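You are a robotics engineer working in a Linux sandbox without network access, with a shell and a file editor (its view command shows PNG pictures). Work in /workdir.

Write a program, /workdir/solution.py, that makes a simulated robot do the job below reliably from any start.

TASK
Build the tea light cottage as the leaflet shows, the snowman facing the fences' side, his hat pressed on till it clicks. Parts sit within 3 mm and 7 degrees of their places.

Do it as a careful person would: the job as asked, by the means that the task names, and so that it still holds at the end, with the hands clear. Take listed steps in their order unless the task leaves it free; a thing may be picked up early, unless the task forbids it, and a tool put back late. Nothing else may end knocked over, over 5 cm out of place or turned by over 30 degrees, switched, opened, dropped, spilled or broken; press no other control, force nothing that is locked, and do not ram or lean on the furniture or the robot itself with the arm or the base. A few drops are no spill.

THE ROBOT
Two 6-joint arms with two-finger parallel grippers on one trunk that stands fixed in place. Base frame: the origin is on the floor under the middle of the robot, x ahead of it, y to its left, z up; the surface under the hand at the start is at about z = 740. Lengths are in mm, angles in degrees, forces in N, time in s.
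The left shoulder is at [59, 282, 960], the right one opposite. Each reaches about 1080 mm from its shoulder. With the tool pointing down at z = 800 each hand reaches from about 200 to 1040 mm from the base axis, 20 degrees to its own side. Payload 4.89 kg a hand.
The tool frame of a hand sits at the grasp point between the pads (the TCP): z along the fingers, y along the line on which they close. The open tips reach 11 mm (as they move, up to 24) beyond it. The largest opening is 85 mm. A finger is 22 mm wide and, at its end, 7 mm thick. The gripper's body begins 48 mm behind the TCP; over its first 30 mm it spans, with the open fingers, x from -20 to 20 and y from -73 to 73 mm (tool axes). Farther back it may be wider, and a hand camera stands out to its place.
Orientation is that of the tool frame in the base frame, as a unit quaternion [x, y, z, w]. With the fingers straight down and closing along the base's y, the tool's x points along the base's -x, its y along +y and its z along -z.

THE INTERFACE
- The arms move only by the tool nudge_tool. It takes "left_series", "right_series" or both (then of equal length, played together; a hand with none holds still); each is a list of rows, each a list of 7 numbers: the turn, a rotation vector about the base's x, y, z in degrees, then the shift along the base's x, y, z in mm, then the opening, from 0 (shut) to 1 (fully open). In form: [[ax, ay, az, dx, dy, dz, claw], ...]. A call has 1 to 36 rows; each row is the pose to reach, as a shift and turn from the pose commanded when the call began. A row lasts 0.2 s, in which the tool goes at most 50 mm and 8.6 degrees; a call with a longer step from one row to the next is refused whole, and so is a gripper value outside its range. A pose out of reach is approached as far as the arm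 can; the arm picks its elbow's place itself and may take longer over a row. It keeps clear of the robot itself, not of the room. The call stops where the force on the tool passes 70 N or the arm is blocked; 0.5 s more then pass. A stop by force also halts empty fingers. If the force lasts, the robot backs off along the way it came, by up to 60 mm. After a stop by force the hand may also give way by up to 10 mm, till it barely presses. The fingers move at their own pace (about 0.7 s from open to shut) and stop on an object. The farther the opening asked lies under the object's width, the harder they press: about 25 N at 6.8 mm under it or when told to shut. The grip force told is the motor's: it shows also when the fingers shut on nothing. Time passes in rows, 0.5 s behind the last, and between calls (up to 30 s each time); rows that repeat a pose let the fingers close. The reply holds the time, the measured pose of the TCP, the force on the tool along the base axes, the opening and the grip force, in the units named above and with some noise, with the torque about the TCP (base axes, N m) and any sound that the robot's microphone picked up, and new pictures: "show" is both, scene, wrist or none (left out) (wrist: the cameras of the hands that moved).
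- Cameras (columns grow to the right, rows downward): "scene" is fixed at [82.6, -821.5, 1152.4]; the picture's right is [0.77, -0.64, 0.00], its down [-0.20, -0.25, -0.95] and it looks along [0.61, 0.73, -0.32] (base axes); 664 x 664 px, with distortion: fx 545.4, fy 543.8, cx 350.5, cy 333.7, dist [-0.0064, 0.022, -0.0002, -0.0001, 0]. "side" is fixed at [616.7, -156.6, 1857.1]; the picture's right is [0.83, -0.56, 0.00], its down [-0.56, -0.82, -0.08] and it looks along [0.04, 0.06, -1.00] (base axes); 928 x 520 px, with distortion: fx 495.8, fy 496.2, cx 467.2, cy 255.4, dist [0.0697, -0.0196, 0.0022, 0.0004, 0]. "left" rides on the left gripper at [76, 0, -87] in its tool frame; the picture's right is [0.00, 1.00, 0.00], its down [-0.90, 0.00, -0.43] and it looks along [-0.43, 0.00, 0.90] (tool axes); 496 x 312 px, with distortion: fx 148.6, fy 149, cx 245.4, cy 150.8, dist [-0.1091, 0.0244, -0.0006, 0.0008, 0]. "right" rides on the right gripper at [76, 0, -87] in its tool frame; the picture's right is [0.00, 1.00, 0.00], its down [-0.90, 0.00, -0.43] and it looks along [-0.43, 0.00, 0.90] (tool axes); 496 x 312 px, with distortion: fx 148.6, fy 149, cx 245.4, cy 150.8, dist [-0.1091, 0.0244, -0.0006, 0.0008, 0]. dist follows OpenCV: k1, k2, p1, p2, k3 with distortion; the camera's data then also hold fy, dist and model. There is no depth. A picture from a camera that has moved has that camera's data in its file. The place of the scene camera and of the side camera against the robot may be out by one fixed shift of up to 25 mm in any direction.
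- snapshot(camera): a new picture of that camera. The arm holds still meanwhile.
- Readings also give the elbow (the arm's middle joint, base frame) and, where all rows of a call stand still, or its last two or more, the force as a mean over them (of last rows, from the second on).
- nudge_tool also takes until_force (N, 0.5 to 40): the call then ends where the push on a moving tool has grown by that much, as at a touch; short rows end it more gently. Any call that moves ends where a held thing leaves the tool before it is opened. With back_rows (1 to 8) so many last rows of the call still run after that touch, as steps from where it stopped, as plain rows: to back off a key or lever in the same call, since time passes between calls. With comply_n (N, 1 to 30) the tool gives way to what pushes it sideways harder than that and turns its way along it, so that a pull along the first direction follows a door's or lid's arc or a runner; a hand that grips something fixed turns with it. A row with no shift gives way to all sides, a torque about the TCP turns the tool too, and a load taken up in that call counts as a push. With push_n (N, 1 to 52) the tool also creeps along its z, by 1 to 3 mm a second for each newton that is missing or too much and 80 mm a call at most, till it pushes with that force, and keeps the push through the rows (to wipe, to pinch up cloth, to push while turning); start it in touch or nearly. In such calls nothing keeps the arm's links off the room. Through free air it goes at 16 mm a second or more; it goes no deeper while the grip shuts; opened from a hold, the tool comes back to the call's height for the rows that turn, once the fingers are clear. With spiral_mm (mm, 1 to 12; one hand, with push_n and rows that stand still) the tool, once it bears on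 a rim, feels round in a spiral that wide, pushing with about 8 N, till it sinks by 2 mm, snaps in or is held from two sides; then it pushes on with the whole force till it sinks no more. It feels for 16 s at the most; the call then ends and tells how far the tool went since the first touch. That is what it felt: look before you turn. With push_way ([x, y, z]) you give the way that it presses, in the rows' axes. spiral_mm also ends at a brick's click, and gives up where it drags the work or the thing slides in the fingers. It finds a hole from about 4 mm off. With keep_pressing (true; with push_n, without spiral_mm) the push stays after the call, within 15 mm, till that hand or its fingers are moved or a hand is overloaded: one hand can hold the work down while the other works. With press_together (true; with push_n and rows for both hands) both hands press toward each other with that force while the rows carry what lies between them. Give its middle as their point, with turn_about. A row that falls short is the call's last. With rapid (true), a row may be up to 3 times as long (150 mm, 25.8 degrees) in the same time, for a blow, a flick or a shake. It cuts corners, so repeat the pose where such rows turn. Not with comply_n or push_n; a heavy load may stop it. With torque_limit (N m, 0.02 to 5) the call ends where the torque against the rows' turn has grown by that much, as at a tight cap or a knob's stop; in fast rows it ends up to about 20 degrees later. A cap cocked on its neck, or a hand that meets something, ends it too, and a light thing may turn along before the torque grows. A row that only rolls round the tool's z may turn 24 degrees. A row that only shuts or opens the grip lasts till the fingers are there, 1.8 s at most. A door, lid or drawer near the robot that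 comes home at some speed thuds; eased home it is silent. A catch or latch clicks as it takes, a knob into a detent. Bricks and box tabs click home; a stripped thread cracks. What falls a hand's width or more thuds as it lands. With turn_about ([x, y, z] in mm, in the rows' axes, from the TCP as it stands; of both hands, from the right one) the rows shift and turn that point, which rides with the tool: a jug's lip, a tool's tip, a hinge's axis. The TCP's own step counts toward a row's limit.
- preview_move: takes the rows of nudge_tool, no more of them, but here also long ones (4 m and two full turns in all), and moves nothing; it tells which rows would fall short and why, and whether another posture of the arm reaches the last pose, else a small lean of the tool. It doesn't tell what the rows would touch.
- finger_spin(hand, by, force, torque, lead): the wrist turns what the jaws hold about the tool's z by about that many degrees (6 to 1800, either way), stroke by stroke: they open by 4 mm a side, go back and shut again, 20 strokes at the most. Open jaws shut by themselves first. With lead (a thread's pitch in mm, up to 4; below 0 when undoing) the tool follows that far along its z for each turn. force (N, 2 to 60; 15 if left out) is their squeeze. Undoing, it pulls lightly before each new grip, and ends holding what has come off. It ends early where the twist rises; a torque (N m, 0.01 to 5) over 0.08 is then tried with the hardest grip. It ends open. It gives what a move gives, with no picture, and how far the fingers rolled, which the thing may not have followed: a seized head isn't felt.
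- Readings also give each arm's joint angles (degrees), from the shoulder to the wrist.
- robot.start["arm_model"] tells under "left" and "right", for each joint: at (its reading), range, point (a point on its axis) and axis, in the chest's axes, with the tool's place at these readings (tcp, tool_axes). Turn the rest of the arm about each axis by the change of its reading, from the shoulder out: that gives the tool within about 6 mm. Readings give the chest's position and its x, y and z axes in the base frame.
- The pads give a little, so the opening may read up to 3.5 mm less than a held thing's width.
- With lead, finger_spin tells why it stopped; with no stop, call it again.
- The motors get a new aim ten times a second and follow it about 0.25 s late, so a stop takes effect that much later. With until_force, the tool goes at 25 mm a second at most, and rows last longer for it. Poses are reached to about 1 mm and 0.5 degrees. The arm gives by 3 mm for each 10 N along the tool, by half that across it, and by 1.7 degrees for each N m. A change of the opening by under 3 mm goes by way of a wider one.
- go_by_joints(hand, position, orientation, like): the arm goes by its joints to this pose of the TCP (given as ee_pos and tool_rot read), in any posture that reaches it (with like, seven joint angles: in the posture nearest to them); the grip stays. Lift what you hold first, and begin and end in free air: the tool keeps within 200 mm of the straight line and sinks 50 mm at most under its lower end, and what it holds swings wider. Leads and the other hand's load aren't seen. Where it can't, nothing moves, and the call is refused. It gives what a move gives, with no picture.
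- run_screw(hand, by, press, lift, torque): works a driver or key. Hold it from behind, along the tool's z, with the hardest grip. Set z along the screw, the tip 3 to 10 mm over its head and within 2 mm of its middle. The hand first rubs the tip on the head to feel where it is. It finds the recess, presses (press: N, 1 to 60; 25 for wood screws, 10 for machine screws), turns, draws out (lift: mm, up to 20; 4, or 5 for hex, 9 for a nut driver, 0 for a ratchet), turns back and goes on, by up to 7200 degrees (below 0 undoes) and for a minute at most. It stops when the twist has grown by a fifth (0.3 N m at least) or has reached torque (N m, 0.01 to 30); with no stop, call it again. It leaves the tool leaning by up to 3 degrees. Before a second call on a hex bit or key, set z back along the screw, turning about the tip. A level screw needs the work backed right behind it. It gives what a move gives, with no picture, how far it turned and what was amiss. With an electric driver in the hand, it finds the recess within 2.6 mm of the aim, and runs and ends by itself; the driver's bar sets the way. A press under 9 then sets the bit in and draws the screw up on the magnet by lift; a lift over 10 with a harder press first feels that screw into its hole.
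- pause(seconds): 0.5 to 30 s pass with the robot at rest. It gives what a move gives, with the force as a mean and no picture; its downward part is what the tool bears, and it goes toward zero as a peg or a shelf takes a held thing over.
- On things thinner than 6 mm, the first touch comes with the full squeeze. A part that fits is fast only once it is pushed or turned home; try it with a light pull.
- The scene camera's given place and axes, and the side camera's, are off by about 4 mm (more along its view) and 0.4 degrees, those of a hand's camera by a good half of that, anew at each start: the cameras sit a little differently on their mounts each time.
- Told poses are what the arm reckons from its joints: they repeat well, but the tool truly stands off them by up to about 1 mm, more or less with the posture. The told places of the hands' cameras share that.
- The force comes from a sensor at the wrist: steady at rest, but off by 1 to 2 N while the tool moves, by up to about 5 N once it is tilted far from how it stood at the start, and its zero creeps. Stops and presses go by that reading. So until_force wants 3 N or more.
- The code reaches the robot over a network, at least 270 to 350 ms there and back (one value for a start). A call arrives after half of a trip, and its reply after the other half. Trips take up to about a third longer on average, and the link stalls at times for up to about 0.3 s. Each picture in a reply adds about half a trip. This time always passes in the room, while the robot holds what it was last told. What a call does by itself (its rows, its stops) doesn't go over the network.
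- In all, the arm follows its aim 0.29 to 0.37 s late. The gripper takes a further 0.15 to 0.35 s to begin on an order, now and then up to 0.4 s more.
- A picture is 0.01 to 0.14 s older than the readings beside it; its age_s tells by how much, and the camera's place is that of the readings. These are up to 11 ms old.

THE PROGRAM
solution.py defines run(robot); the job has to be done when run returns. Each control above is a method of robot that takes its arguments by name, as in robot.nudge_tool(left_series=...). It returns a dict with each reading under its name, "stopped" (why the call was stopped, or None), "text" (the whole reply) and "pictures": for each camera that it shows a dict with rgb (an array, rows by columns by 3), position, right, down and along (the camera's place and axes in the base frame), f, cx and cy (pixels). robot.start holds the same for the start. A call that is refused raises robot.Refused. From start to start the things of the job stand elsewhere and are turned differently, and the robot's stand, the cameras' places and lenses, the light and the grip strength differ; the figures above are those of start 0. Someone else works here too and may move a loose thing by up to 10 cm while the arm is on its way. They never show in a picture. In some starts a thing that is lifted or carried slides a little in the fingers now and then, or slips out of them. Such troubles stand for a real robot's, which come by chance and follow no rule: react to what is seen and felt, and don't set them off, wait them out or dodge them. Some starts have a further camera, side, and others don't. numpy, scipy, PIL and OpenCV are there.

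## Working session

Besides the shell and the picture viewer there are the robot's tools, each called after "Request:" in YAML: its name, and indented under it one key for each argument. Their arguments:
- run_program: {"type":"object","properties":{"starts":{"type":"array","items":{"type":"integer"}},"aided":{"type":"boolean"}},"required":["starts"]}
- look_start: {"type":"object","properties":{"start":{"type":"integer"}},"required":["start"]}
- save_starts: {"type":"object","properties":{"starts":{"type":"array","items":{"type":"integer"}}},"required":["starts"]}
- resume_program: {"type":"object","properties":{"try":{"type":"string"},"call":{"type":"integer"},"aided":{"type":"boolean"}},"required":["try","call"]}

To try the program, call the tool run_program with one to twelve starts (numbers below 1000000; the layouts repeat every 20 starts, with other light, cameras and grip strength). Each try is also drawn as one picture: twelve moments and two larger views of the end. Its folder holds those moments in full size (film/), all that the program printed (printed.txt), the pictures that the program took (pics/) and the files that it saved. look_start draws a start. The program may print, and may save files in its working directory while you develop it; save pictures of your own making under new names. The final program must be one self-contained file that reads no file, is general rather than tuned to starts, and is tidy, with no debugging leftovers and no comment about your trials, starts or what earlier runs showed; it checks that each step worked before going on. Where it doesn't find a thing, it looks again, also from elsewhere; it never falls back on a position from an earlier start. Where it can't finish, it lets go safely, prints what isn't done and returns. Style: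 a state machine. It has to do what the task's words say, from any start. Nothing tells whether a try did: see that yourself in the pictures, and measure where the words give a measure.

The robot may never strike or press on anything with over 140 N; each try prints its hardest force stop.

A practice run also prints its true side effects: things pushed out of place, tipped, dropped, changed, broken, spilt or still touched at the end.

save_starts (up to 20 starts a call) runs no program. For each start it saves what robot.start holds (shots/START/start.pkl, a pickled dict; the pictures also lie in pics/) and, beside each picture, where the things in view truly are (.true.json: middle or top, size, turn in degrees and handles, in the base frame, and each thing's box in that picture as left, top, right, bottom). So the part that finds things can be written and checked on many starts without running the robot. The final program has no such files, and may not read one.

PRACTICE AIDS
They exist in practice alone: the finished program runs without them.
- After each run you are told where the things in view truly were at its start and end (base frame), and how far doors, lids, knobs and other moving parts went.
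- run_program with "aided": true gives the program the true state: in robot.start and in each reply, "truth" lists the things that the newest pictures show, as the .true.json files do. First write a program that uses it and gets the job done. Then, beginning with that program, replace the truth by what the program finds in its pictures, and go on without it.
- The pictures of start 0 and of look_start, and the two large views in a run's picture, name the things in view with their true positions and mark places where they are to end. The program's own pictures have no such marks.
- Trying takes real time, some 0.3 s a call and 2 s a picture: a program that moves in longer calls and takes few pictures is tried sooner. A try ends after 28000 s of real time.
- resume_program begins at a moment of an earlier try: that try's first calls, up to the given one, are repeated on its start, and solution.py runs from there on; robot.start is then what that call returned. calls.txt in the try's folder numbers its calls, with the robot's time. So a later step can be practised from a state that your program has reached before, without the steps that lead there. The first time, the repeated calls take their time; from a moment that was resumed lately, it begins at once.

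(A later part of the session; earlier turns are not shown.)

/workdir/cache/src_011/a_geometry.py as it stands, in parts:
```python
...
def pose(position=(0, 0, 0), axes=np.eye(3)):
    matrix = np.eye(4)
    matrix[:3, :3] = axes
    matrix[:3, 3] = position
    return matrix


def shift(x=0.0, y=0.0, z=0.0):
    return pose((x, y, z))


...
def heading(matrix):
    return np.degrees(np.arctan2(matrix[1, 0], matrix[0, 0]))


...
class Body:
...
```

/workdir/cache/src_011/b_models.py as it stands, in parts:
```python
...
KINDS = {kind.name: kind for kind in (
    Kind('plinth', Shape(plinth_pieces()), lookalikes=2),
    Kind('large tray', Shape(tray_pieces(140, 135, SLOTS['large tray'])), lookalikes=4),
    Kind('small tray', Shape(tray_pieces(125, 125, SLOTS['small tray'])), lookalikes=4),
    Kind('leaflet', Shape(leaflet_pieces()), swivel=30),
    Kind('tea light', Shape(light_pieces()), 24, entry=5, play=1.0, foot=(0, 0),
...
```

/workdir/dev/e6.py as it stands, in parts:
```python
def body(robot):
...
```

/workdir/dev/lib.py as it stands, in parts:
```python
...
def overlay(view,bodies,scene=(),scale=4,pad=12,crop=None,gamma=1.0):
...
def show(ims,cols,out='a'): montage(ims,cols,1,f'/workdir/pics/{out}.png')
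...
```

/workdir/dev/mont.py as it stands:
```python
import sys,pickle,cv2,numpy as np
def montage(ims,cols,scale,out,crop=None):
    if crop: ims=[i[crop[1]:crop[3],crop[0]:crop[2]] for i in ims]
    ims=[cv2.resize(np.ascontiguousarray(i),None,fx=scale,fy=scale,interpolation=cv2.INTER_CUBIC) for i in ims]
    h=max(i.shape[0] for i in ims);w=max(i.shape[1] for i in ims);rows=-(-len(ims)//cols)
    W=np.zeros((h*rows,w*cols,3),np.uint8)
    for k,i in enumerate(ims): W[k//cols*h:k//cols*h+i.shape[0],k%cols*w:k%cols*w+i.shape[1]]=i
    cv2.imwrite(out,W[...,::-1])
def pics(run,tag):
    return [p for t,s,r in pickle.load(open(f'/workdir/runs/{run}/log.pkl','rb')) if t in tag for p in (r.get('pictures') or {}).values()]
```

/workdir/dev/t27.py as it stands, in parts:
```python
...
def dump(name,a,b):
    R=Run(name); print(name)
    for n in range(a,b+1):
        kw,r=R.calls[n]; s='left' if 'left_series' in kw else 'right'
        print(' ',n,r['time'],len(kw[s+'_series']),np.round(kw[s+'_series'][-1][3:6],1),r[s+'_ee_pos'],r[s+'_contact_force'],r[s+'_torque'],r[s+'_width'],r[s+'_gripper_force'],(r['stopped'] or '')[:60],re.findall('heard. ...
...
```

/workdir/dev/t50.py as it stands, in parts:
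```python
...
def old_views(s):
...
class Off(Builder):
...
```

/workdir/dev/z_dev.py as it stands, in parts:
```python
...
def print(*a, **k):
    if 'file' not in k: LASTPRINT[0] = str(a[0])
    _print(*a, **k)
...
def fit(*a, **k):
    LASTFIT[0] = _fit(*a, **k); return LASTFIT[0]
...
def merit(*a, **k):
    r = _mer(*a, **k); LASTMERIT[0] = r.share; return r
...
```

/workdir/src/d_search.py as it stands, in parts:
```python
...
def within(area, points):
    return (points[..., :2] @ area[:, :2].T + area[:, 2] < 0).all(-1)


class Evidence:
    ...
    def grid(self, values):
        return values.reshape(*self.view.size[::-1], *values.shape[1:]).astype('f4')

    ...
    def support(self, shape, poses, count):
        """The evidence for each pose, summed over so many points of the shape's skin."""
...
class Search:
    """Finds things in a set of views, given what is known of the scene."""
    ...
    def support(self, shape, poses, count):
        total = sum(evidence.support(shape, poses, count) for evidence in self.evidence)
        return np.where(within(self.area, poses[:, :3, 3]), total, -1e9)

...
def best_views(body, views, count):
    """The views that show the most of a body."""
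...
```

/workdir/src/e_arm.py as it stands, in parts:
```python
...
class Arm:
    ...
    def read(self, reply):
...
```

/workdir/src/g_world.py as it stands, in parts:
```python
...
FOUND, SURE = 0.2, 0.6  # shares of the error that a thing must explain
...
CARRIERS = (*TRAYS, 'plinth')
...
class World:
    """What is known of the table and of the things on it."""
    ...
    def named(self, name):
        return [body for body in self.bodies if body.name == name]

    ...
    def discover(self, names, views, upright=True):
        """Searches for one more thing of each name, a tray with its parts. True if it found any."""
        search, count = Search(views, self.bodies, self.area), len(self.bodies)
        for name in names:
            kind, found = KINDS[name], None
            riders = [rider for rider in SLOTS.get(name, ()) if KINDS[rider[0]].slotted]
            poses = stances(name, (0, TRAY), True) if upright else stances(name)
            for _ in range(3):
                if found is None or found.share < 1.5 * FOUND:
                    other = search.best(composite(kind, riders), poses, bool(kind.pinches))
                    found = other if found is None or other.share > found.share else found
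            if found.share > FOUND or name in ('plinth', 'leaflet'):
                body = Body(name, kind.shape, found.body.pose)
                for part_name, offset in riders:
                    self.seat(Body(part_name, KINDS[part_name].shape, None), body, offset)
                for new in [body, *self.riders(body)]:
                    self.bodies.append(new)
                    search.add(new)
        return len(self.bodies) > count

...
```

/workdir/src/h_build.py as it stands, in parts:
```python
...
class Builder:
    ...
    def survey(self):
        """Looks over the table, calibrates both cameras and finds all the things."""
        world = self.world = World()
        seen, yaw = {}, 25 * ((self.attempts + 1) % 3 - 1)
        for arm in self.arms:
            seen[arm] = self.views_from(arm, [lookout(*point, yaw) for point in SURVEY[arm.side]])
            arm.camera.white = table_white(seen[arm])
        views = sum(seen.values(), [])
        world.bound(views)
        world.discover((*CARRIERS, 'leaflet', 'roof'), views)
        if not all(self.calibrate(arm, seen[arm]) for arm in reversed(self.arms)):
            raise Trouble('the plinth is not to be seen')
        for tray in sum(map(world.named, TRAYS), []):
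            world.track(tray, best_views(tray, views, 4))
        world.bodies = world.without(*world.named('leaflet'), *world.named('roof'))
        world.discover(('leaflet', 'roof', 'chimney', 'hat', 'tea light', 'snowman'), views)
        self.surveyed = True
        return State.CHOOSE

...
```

```bash
cd /workdir; cat dev/z_dev.py dev/lib.py dev/brief.py dev/t50.py
```

```text
# ======== DEV ONLY ========
import pickle, time, traceback, os
np.set_printoptions(precision=1, suppress=True, linewidth=200)
BB = []; LOG = []; OUT = open('dev.txt', 'w'); TRUTH = []
def say(*a): print(*a, file=OUT, flush=True)
class Spy:
    def __init__(s, robot): s.r = robot; s.start = robot.start; s.Refused = robot.Refused; s.n = 0
    def nudge_tool(s, **kw):
        t = time.time(); rep = s.r.nudge_tool(**kw); rep['wall'] = time.time() - t; s.n += 1; side = 'left' if 'left_series' in kw else 'right'
        if rep.get('truth'): TRUTH[:] = rep['truth']
        rec = {k: v for k, v in rep.items() if k != 'pictures'}
        rec['pictures'] = {n: dict(p, rgb=cv2.imencode('.png', np.asarray(p['rgb']))[1]) for n, p in (rep.get('pictures') or {}).items() if n != 'side'}
        LOG.append(('call', s.n, kw, rec))
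        extra = [l for l in rep['text'].split('\n') if l.strip() and not l.startswith(('left_', 'right_', 'chest', 'time', 'left joints', 'right joints', 'stopped in'))]
        opts = {k: v for k, v in kw.items() if 'series' not in k and k != 'show'}
        if (opts and rep['stopped']) or rep['stopped'] or extra:
            say(f"    c{s.n} {list(opts.values())} z{rep[side+'_ee_pos'][2]} F{rep[side+'_contact_force']} T{rep[side+'_torque']} w{rep[side+'_width']}", 'F-STOP' if 'as much as was asked' in (rep['stopped'] or '') else (rep['stopped'] or '')[:150], ' | '.join(extra)[:200])
        return rep
def terr(b):
    c = [t for t in TRUTH if b.name.split()[-1] in t['name'] and (b.name in t['name'] or 'gable' not in b.name)]
    if not c: return ''
    t = min(c, key=lambda t: norm(b.middle - t['centre'])); per = 360 / max(KINDS[b.name].symmetry, KINDS[b.name].lookalikes)
    return f"[err {b.middle - t['centre']} yaw {(heading(b.pose) - t['yaw'] + per / 2) % per - per / 2:.0f} tilt {lean(b.pose):.0f}/{t['tilt']}]"
def snapshot_state(B):
    w = B.world; idx = {b: i for i, b in enumerate(w.bodies)}
    return dict(bodies=[(b.name, b.pose.copy()) for b in w.bodies], seats={idx[p]: (idx[c], o) for p, (c, o) in w.seats.items() if p in idx}, built=[idx.get(p) for p in B.built],
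                cams={a.side: (a.camera.mount, a.camera.white) for a in B.arms}, area=w.area, part=idx.get(B.move.part) if B.move else None,
                grip=B.arm.grip if B.arm else None, side=B.arm.side if B.arm else None, goal=getattr(B, 'goal', None), offset=B.move.place.offset if B.move else None, first_grip=B.arm.first_grip if B.arm else None)
def wrap(cls, name, post):
    f = getattr(cls, name)
    def g(s, *a, **k):
        t = time.process_time(); r = f(s, *a, **k); post(s, r, time.process_time() - t, *a); return r
    setattr(cls, name, g)
def post_state(name):
    def post(B, r, dt, *a):
        n = B.arms[0].robot.n; LOG.append(('state', n, name, snapshot_state(B))); m = B.move; x = ''
        if name == 'survey': x = '\n'.join(f'   {b.name} {b.pose[:3,3]} {heading(b.pose):.0f} l{lean(b.pose):.0f} {terr(b)}' for b in B.world.bodies[1:] if b not in B.world.seats) + '\n' + str([a.camera.mount[:3, 3] for a in B.arms])
        if name == 'choose' and m and r is State.LOOK: x = f'=== {len(B.built)} {m.part.name} {m.arm.side} cost {m.cost:.1f} final {m.place.final}'
        if name == 'look' and m: x = f'{m.part.pose[:3,3]} l{lean(m.part.pose):.0f} {terr(m.part)} slant {slant(m.part.pose @ m.grip):.0f} w{m.width}'
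        if name == 'pick': x = f'w {B.arm.width}'
        if name in ('seat', 'press') and B.arm.load: x = f'height {B.height():.1f} side {(inv(B.goal) @ B.arm.load.pose)[:2,3]} {heading(inv(B.goal) @ B.arm.load.pose):.1f}'
        if name == 'recover': x = LASTPRINT[0]
        if name not in ('carry', 'align') or r.name not in ('ALIGN', 'SEAT'): say(f'c{n} {name}->{r.name} {dt:.0f}s', x)
    return post
for _n in [s.name.lower() for s in State if s is not State.FINISH]: wrap(Builder, _n, post_state(_n))
_sl = Builder.sight_load
def sight_load(B, view, jolted=False):
    p = B.arm.load; T = B.arm.tool; before = T @ inv(B.arm.first_grip); r = _sl(B, view, jolted)
    d = T[:3, :3].T @ (p.pose - before)[:3, 3]; rv = T[:3, :3].T @ rotation_vector(p.pose @ inv(before))
    say(f'    load foot{d} rot{rv} {terr(p)}'); return r
Builder.sight_load = sight_load
LASTPRINT = ['']; _print = print
def print(*a, **k):
    if 'file' not in k: LASTPRINT[0] = str(a[0])
    _print(*a, **k)
_tr = World.track
def track(W, c, views, *a, **k):
    before = c.pose; r = _tr(W, c, views, *a, **k)
    (not r or norm((c.pose - before)[:3,3]) > 0.9 or LASTFIT[0] < 0.62) and say(f'    track {c.name} {r} d{(c.pose - before)[:3,3]} {heading(c.pose @ inv(before)):.1f} q{LASTFIT[0]:.2f}'); return r
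World.track = track
LASTFIT = [0]; _fit = fit
def fit(*a, **k):
    LASTFIT[0] = _fit(*a, **k); return LASTFIT[0]
wrap(World, 'settle', lambda W, r, dt, *a: say(f'    settle {r.body.name} sh{r.share:.2f} {r.body.pose[:3,3]} {heading(r.body.pose):.0f} l{lean(r.body.pose):.0f}'))
wrap(Search, 'best', lambda S, r, dt, *a: say(f'    best {r.body.name} sh{r.share:.2f} g{r.gain:.0f} {r.body.pose[:3,3]} l{lean(r.body.pose):.0f} {dt:.0f}s'))
_mp = misplacement
def misplacement(part, place):
    r = _mp(part, place); e = inv(place) @ part.pose
    say(f'    placed {part.name} d{r[0]:.1f} a{r[1]:.1f} {e[:3,3]} {rotation_vector(e)} q{LASTFIT[0]:.2f}'); return r
def run(robot):
    t0 = time.time(); LOG.append(('start', 0, None, {k: v for k, v in robot.start.items() if k != 'pictures'}))
    try: BB.append(Builder(Spy(robot))); BB[0].run()
    except Exception: say(traceback.format_exc()); print(traceback.format_exc()[-600:])
    finally: say(f'real {time.time() - t0:.0f}s cpu {time.process_time():.0f}s'); pickle.dump(LOG, open('log.pkl', 'wb'))
_lo = Builder.lower
def lower(B, h, force, step):
    r = _lo(B, h, force, step); e = inv(B.goal) @ B.arm.load.pose
    if r: say(f'      landed {e[:3,3]} {heading(e):.1f} f{force}')
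    return r
Builder.lower = lower
wrap(World, 'missing', lambda W, r, dt, *a: say(f'    inspect {a[0].name} {r} q{LASTFIT[0]:.2f}'))
wrap(Builder, 'calibrate', lambda B, r, dt, *a: say(f'    calib {r} q{LASTFIT[0]:.2f}'))
_mer = merit; LASTMERIT = [0]
def merit(*a, **k):
    r = _mer(*a, **k); LASTMERIT[0] = r.share; return r
wrap(Builder, 'in_place', lambda B, r, dt, *a: say(f'    in_place {r} sh{LASTMERIT[0]:.2f}'))
import glob,pickle,sys,time,re
import numpy as np
np.set_printoptions(precision=2,suppress=True,linewidth=170)
for f in sorted(glob.glob('/workdir/src/*.py')): exec(compile(open(f).read(),f,'exec'))
from mont import montage
def loadlog(run): return pickle.load(open(f'/workdir/runs/{run}/log.pkl','rb'))
def toolpose(rep,side): return pose(rep[side+'_ee_pos'],Rotation.from_quat(rep[side+'_tool_rot']).as_matrix())
def logviews(L,tags,cams=None):
    cams=cams or {s:Camera() for s in ('left','right','scene')}; V=[]; last={}
    for t,s,r in L:
        last.update(r); last['pictures']=r.get('pictures'); r=last
        if t in tags:
            for n,p in (r.get('pictures') or {}).items():
                if n in cams:
                    v=View(p,cams[n],Body('hand',hand_shape(int(round(min(r[s+'_width'],85)))),toolpose(r,s))); v.side=n; v.tag=t; V.append(v)
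    return V
def overlay(view,bodies,scene=(),scale=4,pad=12,crop=None,gamma=1.0):
    O=Outline(bodies,view,[b for b in scene if b not in bodies]); px=view.project(O.points)
    if crop is None:
        if not len(px): return np.zeros((10,10,3),'uint8')
        lo=np.maximum(px.min(0)-pad,0).astype(int); hi=np.minimum(px.max(0)+pad,view.size).astype(int)
    else: lo,hi=np.array(crop[:2]),np.array(crop[2:])
    im=view.rgb[lo[1]:hi[1],lo[0]:hi[0]]
    if scale>20: scale=scale/max(im.shape[:2])
    im=cv2.resize(np.ascontiguousarray(((im/255.)**gamma*255).astype('uint8')),None,fx=scale,fy=scale,interpolation=cv2.INTER_CUBIC)
    for p in px: cv2.circle(im,tuple(((p-lo+.5)*scale*16-8).round().astype(int)),14,(0,255,255),-1,cv2.LINE_AA,4)
    return im
def show(ims,cols,out='a'): montage(ims,cols,1,f'/workdir/pics/{out}.png')
SH={'plinth':plinth_pieces(),'post':post_pieces(),'side wall':wall_pieces(),'door':gable_pieces(1),'window':gable_pieces(0),'fence':fence_pieces(),'fir':fir_pieces(),'roof':roof_pieces(),'chimney':chimney_pieces(),'light':light_pieces(),'snowman':snowman_pieces(),'hat':hat_pieces(),'leaflet':leaflet_pieces(),'table':[(box(1500,1500,(-30,0)),'table')]}
SH={k:Shape(v) for k,v in SH.items()}
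def truthbodies(T):
    out=[]
    for t in T:
        k=[n for n in list(SH)[:10] if n in t['name']]
        if not k: continue
        k=k[0]; S=SH[k]; P=shift(*t['centre'])@turn(Z,t['yaw'])@pose(-S.middle)
        if k=='plinth': P[2,3]=740+PLINTH
        out.append(Body(k,S,P)); out[-1].t=t
    return out
def calibrated(s):
    L=loadlog(f'007_start{s}'); B=truthbodies(L[0][2]['truth']); V=logviews(L,['calib','survey'])
    for side in ('left','right'):
        W=[v for v in V if v.side==side]
        W[0].camera.white=table_white([v for v in W if v.tag=='survey'])
        fit(B[:1],W,[],(10,10,0,0,0,5),mount_spread=(3,3,8,.5,.5,.5),reaches=(6,4,2.5,1.5,1.5))
    return B,V
def ortho(V,P):
    ims=[]
    for v in V:
        px=v.project(P); ok=v.holds(px,3)&(px[...,1]<175)&(abs(px[...,0]-245)<200)
        im=sample(v.image,px); im[~ok]=np.nan; ims.append(im)
    import warnings; warnings.simplefilter('ignore')
    return np.nan_to_num(np.nanmedian(ims,0))

TAB=Body('table',TABLE,shift(600,0,740))

def drawn(view,bodies,scene,scale=1.25): return overlay(view,bodies,scene,scale=scale,crop=(0,0,496,250))
def errs(found,T):
    out=[]
    for t in T:
        c=[b for b in found if b.name.split()[-1] in t['name'] and (b.name in t['name'] or 'gable' not in b.name)]
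        if not c: out.append(t['name'][-8:]+' MISSING'); continue
        b=min(c,key=lambda b:norm(b.middle-t['centre'])); d=b.middle-t['centre']; per=360/KINDS[b.name].symmetry
        a=(heading(b.pose)-t['yaw']+per/2)%per-per/2 if per>20 else 0
        if norm(d)>4 or abs(a)>4 or abs(lean(b.pose)-t['tilt'])>4: out.append(f"{b.name} {d.round(1)} yaw{a:.0f} lean{lean(b.pose):.0f}/{t['tilt']}")
    return out
def cached(s,tags=('survey',)):
    bodies,cams=pickle.load(open(f'/workdir/cache/big{s}.pkl','rb')); L=loadlog(f'007_start{s}')
    return [TAB]+[Body(n,KINDS[n].shape,p) for n,p in bodies],logviews(L,tags,{k:Camera(*c) for k,c in cams.items()}),L[0][2]['truth']
class Run:
    """replay helper for z_dev logs"""
    def __init__(s,name):
        s.name=name; s.b={}; s.L=loadlog(name); s.calls={n:(kw,r) for t,n,kw,r in s.L if t=='call'}; s.states=[(n,k,d) for t,n,k,d in s.L if t=='state']; s.start=s.L[0][3]
    def state(s,n):
        """latest snapshot before call n"""
        return [x for x in s.states if x[0]<n][-1][2]
    def world(s,n):
        d=s.state(n); W=World(); W.bodies+=[Body(nm,KINDS[nm].shape,p.copy()) for nm,p in d['bodies'][1:]]; W.area=d['area']
        W.seats={W.bodies[i]:(W.bodies[c],o) for i,(c,o) in d['seats'].items()}
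        W.part=W.bodies[d['part']] if d['part'] is not None else None; W.d=d; return W
    def view(s,n,d=None):
        kw,r=s.calls[n]; side='left' if 'left_series' in kw else 'right'; p=dict(r['pictures'][side]); p['rgb']=cv2.imdecode(p['rgb'],1)
        d=d or s.state(max(n,s.states[0][0]+1)); T=toolpose(r,side); mount,white=d['cams'][side]
        if s.name<'011':
            if side not in s.b: s.b[side]=baseoff(s,side)
            T=pose(s.b[side])@T; mount=inv(T)@pose(p['position'],Rotation.from_matrix(np.transpose([p['right'],p['down'],p['along']])).as_matrix())@mount
        v=View(p,Camera(mount,white),hand_at(T,r[side+'_width'])); v.tool=T; v.truth=r.get('truth'); return v
    def pics(s,a=0,b=10**6): return [n for n,(kw,r) in s.calls.items() if r['pictures'] and a<=n<=b]
def sceneview(R,n,cam):
    kw,r=R.calls[n]; side='left' if 'left_series' in kw else 'right'; p=dict(r['pictures']['scene']); p['rgb']=cv2.imdecode(p['rgb'],1)
    v=View(p,cam,hand_at(toolpose(r,side),r[side+'_width'])); v.tool=toolpose(r,side); v.truth=r.get('truth'); return v
def scenecam(R,verbose=False):
    cam=Camera(); W=R.world(22); n0=[n for n in R.pics() if 'scene' in R.calls[n][1]['pictures']]; v=sceneview(R,n0[0],cam); v.n=n0[0]
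    pts=np.array([(x,y,740) for x in range(320,900,10) for y in range(-500,400,10)],float); px=v.project(pts); c=sample(v.rgb,px[v.holds(px)]).astype(float)
    cam.white=np.median(c[(np.ptp(c,axis=1)<0.22*c.max(1))&(c.mean(1)>.7*np.percentile(c.mean(1),80))],0)
    G=[b for b in W.bodies if b.name in ('plinth',*TRAYS) or b in W.seats]
    sh=Shape([(apply(b.pose,c),*col) for b in G for c,*col in b.shape.source])
    t=time.time(); m=merit(Body('all',sh,pose()),[v],W.without(*G),grid(36,1.5,v.pose[:3,0],v.pose[:3,1]))
    cam.mount=pose(-v.pose[:3,:3].T@m.body.pose[:3,3]); q=fit(G,[v],W.bodies,np.zeros(6),reaches=(4,2.5,1.5,1.5),mount_spread=(8,8,15,.5,.5,.5))
    if verbose: print(m.share,m.body.pose[:3,3],cam.mount[:3,3],rotation_vector(cam.mount),q,time.time()-t)
    return cam
def baseoff(R,sd):
    b=[]
    for n in R.pics():
        kw,r=R.calls[n]; side='left' if 'left_series' in kw else 'right'
        if side==sd: T=toolpose(r,side); b.append(np.array(r['pictures'][side]['position'])-T[:3,3]-T[:3,:3]@(75.7,0,-87))
    return np.median(b,0) if R.name<'011' else np.zeros(3)
def loadviews(R,kinds=('carry',)):
    """(n, world with the part at its pose as gripped, own view, truth entry) for each look with a load"""
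    grip=None; B={sd:baseoff(R,sd) for sd in ('left','right')}
    for n,k,d in R.states:
        if k=='pick':
            b=B[d['side']]; T=toolpose(R.calls[n][1],d['side']); grip=d['grip']@pose((T[:3,:3].T@b)*(1,0,1))
        if k in kinds and R.calls[n][1]['pictures']:
            W=R.world(n+1); v=R.view(n); p=W.part; p.pose=v.tool@inv(grip); W.grip=grip; W.b=b
            c=[t for t in v.truth if p.name.split()[-1] in t['name'] and (p.name in t['name'] or 'gable' not in p.name)]
            yield n,W,v,(min(c,key=lambda t:norm(p.middle-t['centre'])) if c else None)
class FakeRobot:
    Refused=RuntimeError
    def __init__(s,R,n):
        fake=dict(right=(1,0,0),down=(0,1,0),along=(0,0,1),position=(0,0,0))
        s.start=dict(R.start); s.start.update({k:v for k,v in R.calls[n][1].items() if k!='pictures'}); s.start['pictures']=dict(left=fake,right=fake)
def builder(R,n):
    B=Builder(FakeRobot(R,n)); W=B.world=R.world(n+1); area=W.area
    global table_area
    keep=table_area; table_area=lambda v:area; W.bound([]); table_area=keep
    for a in B.arms: a.camera.mount,a.camera.white=W.d['cams'][a.side]
    return B
import sys,re
for f in sys.argv[1:]:
    print('#####',f); line=''
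    for l in open(f'/workdir/runs/{f}/dev.txt'):
        l=re.sub(r'\s+',' ',l.strip()).replace('[ ','[').replace(' ]',']').replace('-0. ','0 ').replace('-0.]','0]').replace('. ',' ').replace('.]',']')
        if '===' in l: print(line); line=l.split(' ')[0]+' '+l.split('===')[1].replace(' final True','').replace(' cost','')
        elif 'look->' in l: line+=' '+(re.search(r' l\d+',l).group(0)+' '+re.search(r'slant.*',l).group(0)).replace('slant ','s').replace('l0 ','').replace('s0 ','')
        elif l.startswith('load'): line+=' L'+re.search(r'foot(\[.*?\])',l).group(1)
        elif l.startswith('landed'): m=re.findall(r'-?[\d.]+',l); line+=f' ({float(m[0]):g},{float(m[1]):g},{float(m[2]):g}|{m[-1]})'
        elif l.startswith('placed'): line+=' P'+''.join(re.findall(r' [da][\d.]+',l))
        elif l.startswith('in_place'): line+=' '+l[9:].replace('True ','')
        elif l.startswith('inspect') and 'True' in l: line+=' '+l
        elif 'heard' in l: line+=' <'+re.search('heard: (.*)',l).group(1)[:20]+'>'
        elif 'recover' in l or 'set_down' in l or 'search->' in l: line+='\n    '+l
        elif l.startswith(('real','Traceback')): line+=' '+l
    print(line)
"""offline survey on all logged surveys"""
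from lib import *
def old_views(s):
    L=loadlog(f'007_start{s}'); last={}; out={'survey':{'left':[],'right':[]},'calib':{'left':[],'right':[]}}; cams={}
    for t,sd,r in L:
        last.update(r); last['pictures']=r.get('pictures'); r=last
        if t in out:
            for n,p in (r.get('pictures') or {}).items():
                if n in('left','right') and n==sd:
                    T=toolpose(r,sd)
                    cams.setdefault(sd,Camera(inv(T)@pose(p['position'],Rotation.from_matrix(np.transpose([p['right'],p['down'],p['along']])).as_matrix())))
                    out[t][sd].append(View(p,cams[sd],hand_at(T,r[sd+'_width'])))
    return out,cams,L[0][2]['truth']
def new_views(name):
    R=Run(name); n1=R.states[0][0]; out={'survey':{'left':[],'right':[]},'calib':{'left':[],'right':[]}}; cams={}
    for k,n in enumerate(R.pics(1,n1)):
        kw,r=R.calls[n]; sd='left' if 'left_series' in kw else 'right'; p=dict(r['pictures'][sd]); p['rgb']=cv2.imdecode(p['rgb'],1); T=toolpose(r,sd)
        cams.setdefault(sd,Camera(inv(T)@pose(p['position'],Rotation.from_matrix(np.transpose([p['right'],p['down'],p['along']])).as_matrix())))
        out['survey' if k<10 else 'calib'][sd].append(View(p,cams[sd],hand_at(T,r[sd+'_width'])))
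    return out,cams,R.start.get('truth') or []
class A: pass
class Off(Builder):
    def __init__(s,views,cams):
        s.arms=[]; s.v=views; s.n={'left':0,'right':0}; s.attempts=0; s.surveyed=False
        for sd in('right','left'): a=A(); a.side=sd; a.camera=cams[sd]; s.arms.append(a)
    def views_from(s,arm,poses):
        s.n[arm.side]+=1; return s.v['survey' if s.n[arm.side]==1 else 'calib'][arm.side]
_b=Search.best; OUTS=[]
def best(S,kind,*a):
    r=_b(S,kind,*a); OUTS.append(f"{kind.name[:7]} {r.share:.2f}"+(f" {r.body.pose[:3,3].round().astype(int)}" if kind.name in('snowman','leaflet') else '')); return r
Search.best=best
_f=fit
def fit2(*a,**k):
    q=_f(*a,**k)
    if k.get('mount_spread'): OUTS.append(f'CAL{q:.2f}')
    return q
import lib; lib.fit=fit2
if __name__=='__main__':
  for name in sys.argv[1:]:
    V,C,T=old_views(int(name[9:])) if name.startswith('007') else new_views(name)
    OUTS.clear(); B=Off(V,C); B.survey(); print(name,'|'.join(OUTS[2:]),errs(B.world.bodies[1:],T),flush=True)
```

```bash
cd /workdir; grep -n "discover" cache/src_011/*.py; sed -n '/def survey/,/def choose/p' cache/src_011/h_build.py; sed -n '/def discover/,/def track/p' cache/src_011/g_world.py
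```

```text
cache/src_011/g_world.py:80:    def discover(self, name, search, upright=True):
cache/src_011/h_build.py:232:            any(world.discover(name, search) for _ in range(3))
cache/src_011/h_build.py:241:            world.discover(name, search)
cache/src_011/h_build.py:269:            if views and world.discover(name, Search(views, world.bodies, world.area), upright=False):
    def survey(self):
        """Looks over the table, calibrates both cameras and finds all the things."""
        world = self.world = World()
        seen, yaw = {}, 25 * ((self.attempts + 1) % 3 - 1)
        for arm in self.arms:
            seen[arm] = self.views_from(arm, [lookout(*point, yaw) for point in SURVEY[arm.side]])
            arm.camera.white = table_white(seen[arm])
        views = sum(seen.values(), [])
        world.bound(views)
        search = Search(views, world.bodies, world.area)
        for name in (*CARRIERS, 'roof', 'leaflet'):
            any(world.discover(name, search) for _ in range(3))
        if not world.named('plinth'):
            raise Trouble('the plinth is not to be seen')
        for arm in reversed(self.arms):
            self.calibrate(arm, seen[arm])
        for tray in sum(map(world.named, TRAYS), []):
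            world.track(tray, best_views(tray, views, 4))
        search = Search(views, world.bodies, world.area)
        for name in ('chimney', 'hat', 'tea light', 'snowman'):
            world.discover(name, search)
        return State.CHOOSE

    def choose(self):
    def discover(self, name, search, upright=True):
        """Searches for one more thing of a name, a tray with its parts; returns it or None."""
        kind = KINDS[name]
        riders = [rider for rider in SLOTS.get(name, ()) if KINDS[rider[0]].slotted]
        poses = stances(name, (0, TRAY), True) if upright else stances(name)
        found = search.best(composite(kind, riders), poses, bool(kind.pinches))
        if found.share < (FOUND / 2 if name == 'leaflet' else FOUND):
            return None
        body = Body(name, kind.shape, found.body.pose)
        for part_name, offset in riders:
            self.seat(Body(part_name, KINDS[part_name].shape, None), body, offset)
        for new in [body, *self.riders(body)]:
            self.bodies.append(new)
            search.add(new)
        return body

    def track(self, carrier, views, reaches=(4, 2.5, 1.5)):
```

```bash
cd /workdir; python3 - <<'E'
s=open('src/h_build.py').read()
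s=s.replace("world.discover((*CARRIERS, 'leaflet', 'roof'), views)","world.discover((*CARRIERS, 'roof', 'leaflet'), views)")
s=s.replace("world.discover(('leaflet', 'roof', 'chimney', 'hat', 'tea light', 'snowman'), views)","world.discover(('roof', 'leaflet', 'chimney', 'hat', 'tea light', 'snowman'), views)")
open('src/h_build.py','w').write(s)
s=open('src/g_world.py').read()
s=s.replace("if found is None or found.share < 1.5 * FOUND:","if found is None or found.share < (0.1 if name == 'leaflet' else 1.5 * FOUND):")
open('src/g_world.py','w').write(s)
E
export OMP_NUM_THREADS=1 OPENBLAS_NUM_THREADS=1; cd dev; (time python3 t50.py 007_start{19,14,0,3} > /tmp/a.txt 2>&1) & python3 t50.py 007_start9 010_start{0,7} 007_start5 > /tmp/b.txt 2>&1; wait; cat /tmp/a.txt /tmp/b.txt
```

```text
007_start19 plinth 0.06|plinth 0.06|plinth 0.06|roof 0.43|leaflet -0.12 [922  77 740]|leaflet -0.01 [923  62 740]|leaflet -0.12 [921  76 740]|CAL0.83|CAL0.80|roof 0.63|leaflet -0.09 [913 136 740]|leaflet -0.08 [913 137 740]|leaflet -0.10 [926 127 740]|chimney 0.41|hat 0.89|tea lig 0.57|snowman 0.50 [ 511 -322  740] ['chimney [-5.6  1.1  3.6] yaw-2 lean0/85']
007_start14 plinth 0.29|plinth 0.29|plinth 0.29|roof 0.70|leaflet 0.11 [779   8 740]|CAL0.64|CAL0.81|roof 0.70|leaflet 0.16 [778   7 740]|chimney 0.91|hat 0.73|tea lig 0.57|snowman 0.50 [ 740 -167  740] []
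007_start0 plinth 0.51|roof 0.71|leaflet 0.13 [871 -91 740]|CAL0.82|CAL0.86|roof 0.71|leaflet 0.23 [872 -88 740]|chimney 0.84|hat 0.87|tea lig 0.59|snowman 0.47 [ 524 -272  740] []
007_start3 plinth 0.74|roof 0.73|leaflet 0.19 [920 115 740]|CAL0.84|CAL0.85|roof 0.73|leaflet 0.25 [924 117 740]|chimney 0.84|hat 0.74|tea lig 0.84|snowman 0.45 [ 771 -424  740] []
007_start9 plinth 0.22|plinth 0.22|plinth 0.22|roof 0.65|leaflet 0.14 [780 -36 740]|CAL0.86|CAL0.85|roof 0.65|leaflet 0.23 [776 -35 740]|chimney 0.86|hat 0.88|tea lig 0.58|snowman 0.73 [ 320 -251  741] []
010_start0 plinth 0.46|roof 0.70|leaflet 0.16 [871 -91 740]|CAL0.83|CAL0.86|roof 0.70|leaflet 0.25 [872 -88 740]|chimney 0.85|hat 0.88|tea lig 0.60|snowman 0.48 [ 524 -272  740] []
010_start7 plinth 0.60|roof 0.54|leaflet 0.05 [ 285 -579  740]|leaflet 0.10 [783 -39 740]|CAL0.84|CAL0.81|roof 0.55|leaflet 0.19 [784 -44 740]|chimney 0.90|hat 0.91|tea lig 0.56|snowman 0.59 [ 379 -160  740] []
007_start5 plinth 0.69|roof 0.61|leaflet 0.24 [778  78 740]|CAL0.84|CAL0.85|roof 0.60|leaflet 0.22 [781  80 740]|chimney 0.85|hat 0.78|tea lig 0.63|snowman 0.59 [ 370 -146  740] []
real	2m46.318s
user	2m42.961s
sys	0m0.675s
```

```bash
cd /workdir/dev; export OMP_NUM_THREADS=1 OPENBLAS_NUM_THREADS=1; cat > t51.py <<'E'
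from t50 import *
V,C,T=old_views(19)
for t in T: print(t['name'],t['centre'],t['yaw'],t['tilt'])
ims=[v.rgb for sd in('right','left') for v in V['survey'][sd]]
show(ims,3)
E
python3 t51.py; ls ../shots | head -30; ls ../shots/19/pics
```

```text
cottage plinth [567.0, 10.0, 752.0] 98.0 0
battery tea light [584.0, -236.0, 757.0] -154.0 0
grooved corner post [644.0, 411.0, 789.0] -95.0 0
grooved corner post [639.0, 349.0, 789.0] -95.0 0
grooved corner post [634.0, 287.0, 789.0] -95.0 0
grooved corner post [629.0, 225.0, 789.0] -95.0 0
door gable [796.0, 245.0, 807.0] -95.0 0
window gable [805.0, 365.0, 807.0] -95.0 0
cottage side wall [721.0, 251.0, 785.0] -95.0 0
standing fir [876.0, -200.0, 796.0] -90.0 0
picket fence [756.0, -200.0, 768.0] -90.0 0
cottage side wall [731.0, 371.0, 785.0] -95.0 0
standing fir [816.0, -200.0, 796.0] -90.0 0
picket fence [701.0, -200.0, 768.0] -90.0 0
gingham roof [774.0, -450.0, 795.0] 5.0 10
red chimney [953.0, -256.0, 751.0] 88.0 85
0
1
10
11
12
13
14
15
16
17
18
19
2
3
4
5
6
7
8
9
000_left.json
000_left.png
000_left.true.json
000_right.json
000_right.png
000_right.true.json
000_scene.json
000_scene.png
000_scene.true.json
000_side.json
000_side.png
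000_side.true.json
```

View /workdir/pics/a.png

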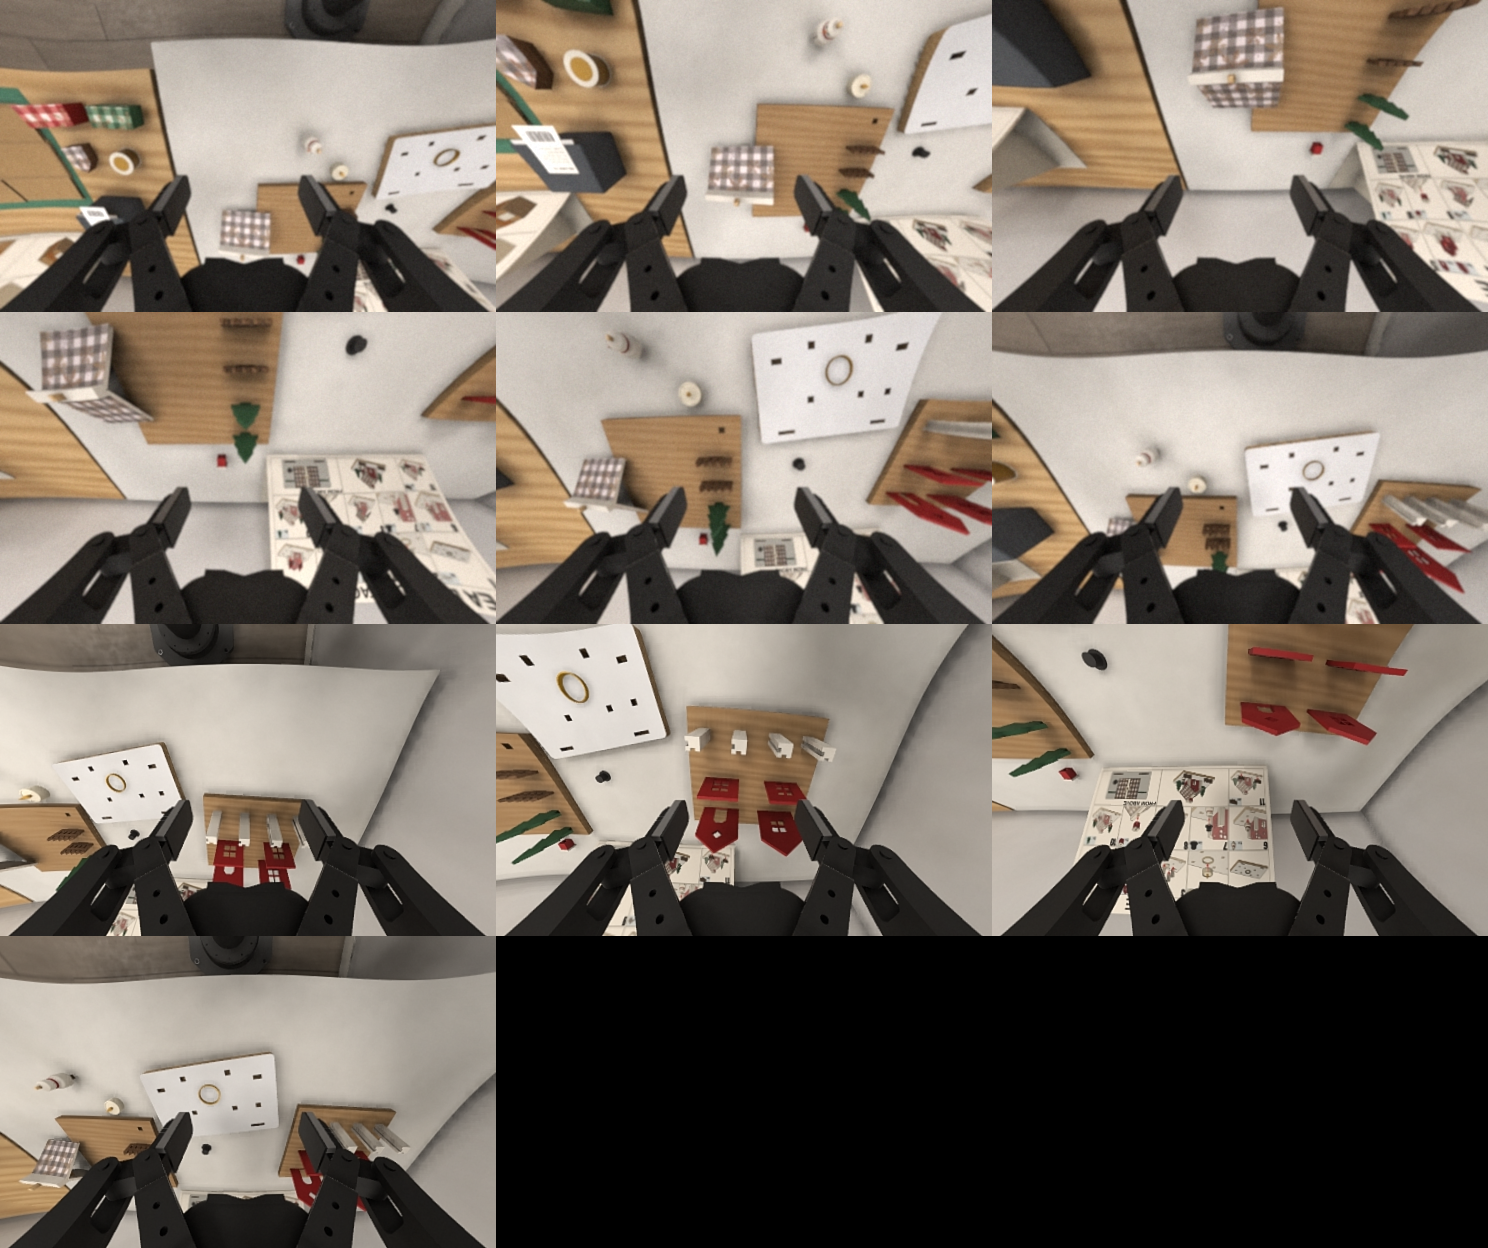

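```bash
cd /workdir/dev; export OMP_NUM_THREADS=1 OPENBLAS_NUM_THREADS=1; cat > t51.py <<'E'
from t50 import *
V,C,T=old_views(19)
B=Off(V,C); B.survey(); W=B.world; views=V['survey']['right']+V['survey']['left']
pickle.dump(([(b.name,b.pose) for b in W.bodies[1:]],{k:(c.mount,c.white) for k,c in C.items()},W.area),open('/workdir/cache/s19.pkl','wb'))
lf=W.named('leaflet')[0]
print(lf.pose[:3,3],heading(lf.pose))
show([overlay(v,[lf],W.bodies,scale=1.5,crop=(0,0,496,312)) for v in [views[k] for k in (2,3,4,7,8,1)]],2)
E
python3 t51.py
```

```text
[913.24 137.23 740.  ] -6.695468741929808
```

View /workdir/pics/a.png

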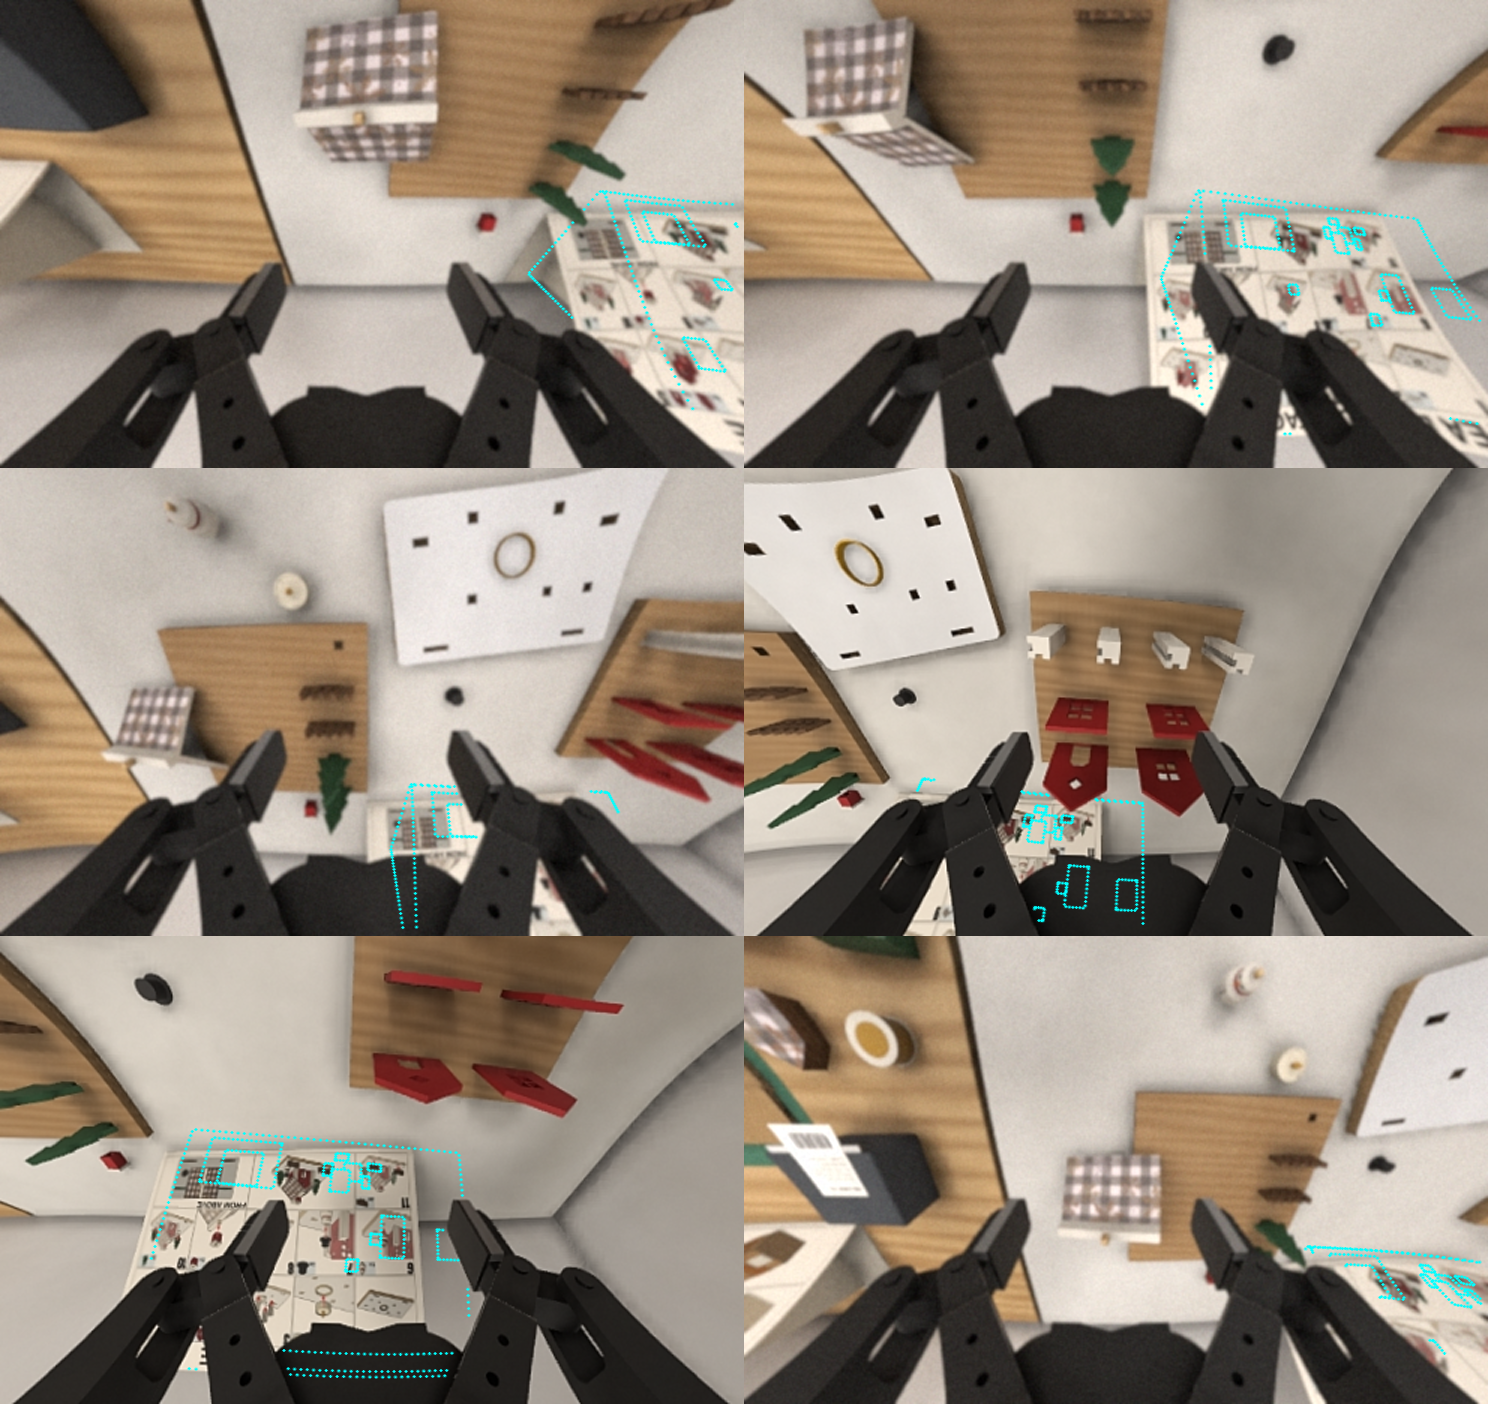

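```bash
cd /workdir/dev; export OMP_NUM_THREADS=1 OPENBLAS_NUM_THREADS=1; cat > t52.py <<'E'
from t50 import *
V,C,T=old_views(19)
bodies,cams,area=pickle.load(open('/workdir/cache/s19.pkl','rb'))
for k,c in C.items(): c.mount,c.white=cams[k]
views=V['survey']['right']+V['survey']['left']
pts=np.mgrid[200:1150:5, -900:900:5].reshape(2, -1).T; I=pts[within(area,pts)]
for y in range(-700,600,100):
    s=I[I[:,1]==y]; print(y, (s[:,0].min(),s[:,0].max()) if len(s) else None)
scene=[World().table]+[Body(n,KINDS[n].shape,p) for n,p in bodies if n!='leaflet']
lf=Body('leaflet',KINDS['leaflet'].shape,shift(945,65,740))
m=merit(lf,best_views(lf,views,3),scene,grid(18,1.5)); print(m.share,m.body.pose[:3,3]); lf=m.body
print(fit([lf],best_views(lf,views,4),scene,(4,4,0,0,0,8),reaches=(4,3,2)),lf.pose[:3,3],heading(lf.pose),merit(lf,best_views(lf,views,4),scene).share)
S=Search(views,scene,area); print(S.support(lf.shape,np.array([lf.pose,dict(bodies)['leaflet']]),300))
print([e.support(lf.shape,np.array([lf.pose,dict(bodies)['leaflet']]),300) for e in S.evidence])
show([overlay(v,[lf],scene,scale=1.5,crop=(0,0,496,312)) for v in [views[k] for k in (3,8)]],2)
E
python3 t52.py
```

```text
-700 None
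-600 (np.int64(345), np.int64(760))
-500 (np.int64(345), np.int64(820))
-400 (np.int64(345), np.int64(880))
-300 (np.int64(345), np.int64(940))
-200 (np.int64(345), np.int64(980))
-100 (np.int64(345), np.int64(985))
0 (np.int64(345), np.int64(985))
100 (np.int64(345), np.int64(985))
200 (np.int64(345), np.int64(985))
300 (np.int64(345), np.int64(985))
400 (np.int64(345), np.int64(980))
500 (np.int64(345), np.int64(980))
0.18008474415585596 [928.5  60.5 740. ]
0.7484693988270789 [930.39  58.63 740.  ] 0.787866911090033 0.22889173991818687
[359.17 454.22]
[array([0., 0.]), array([-0.17, 14.8 ]), array([50.56, 45.05]), array([161.09, 156.83]), array([45.46, 34.97]), array([ 0.25, 35.86]), array([0., 0.]), array([  0.  , -14.73]), array([101.98, 127.21]), array([ 0.  , 54.22])]
```

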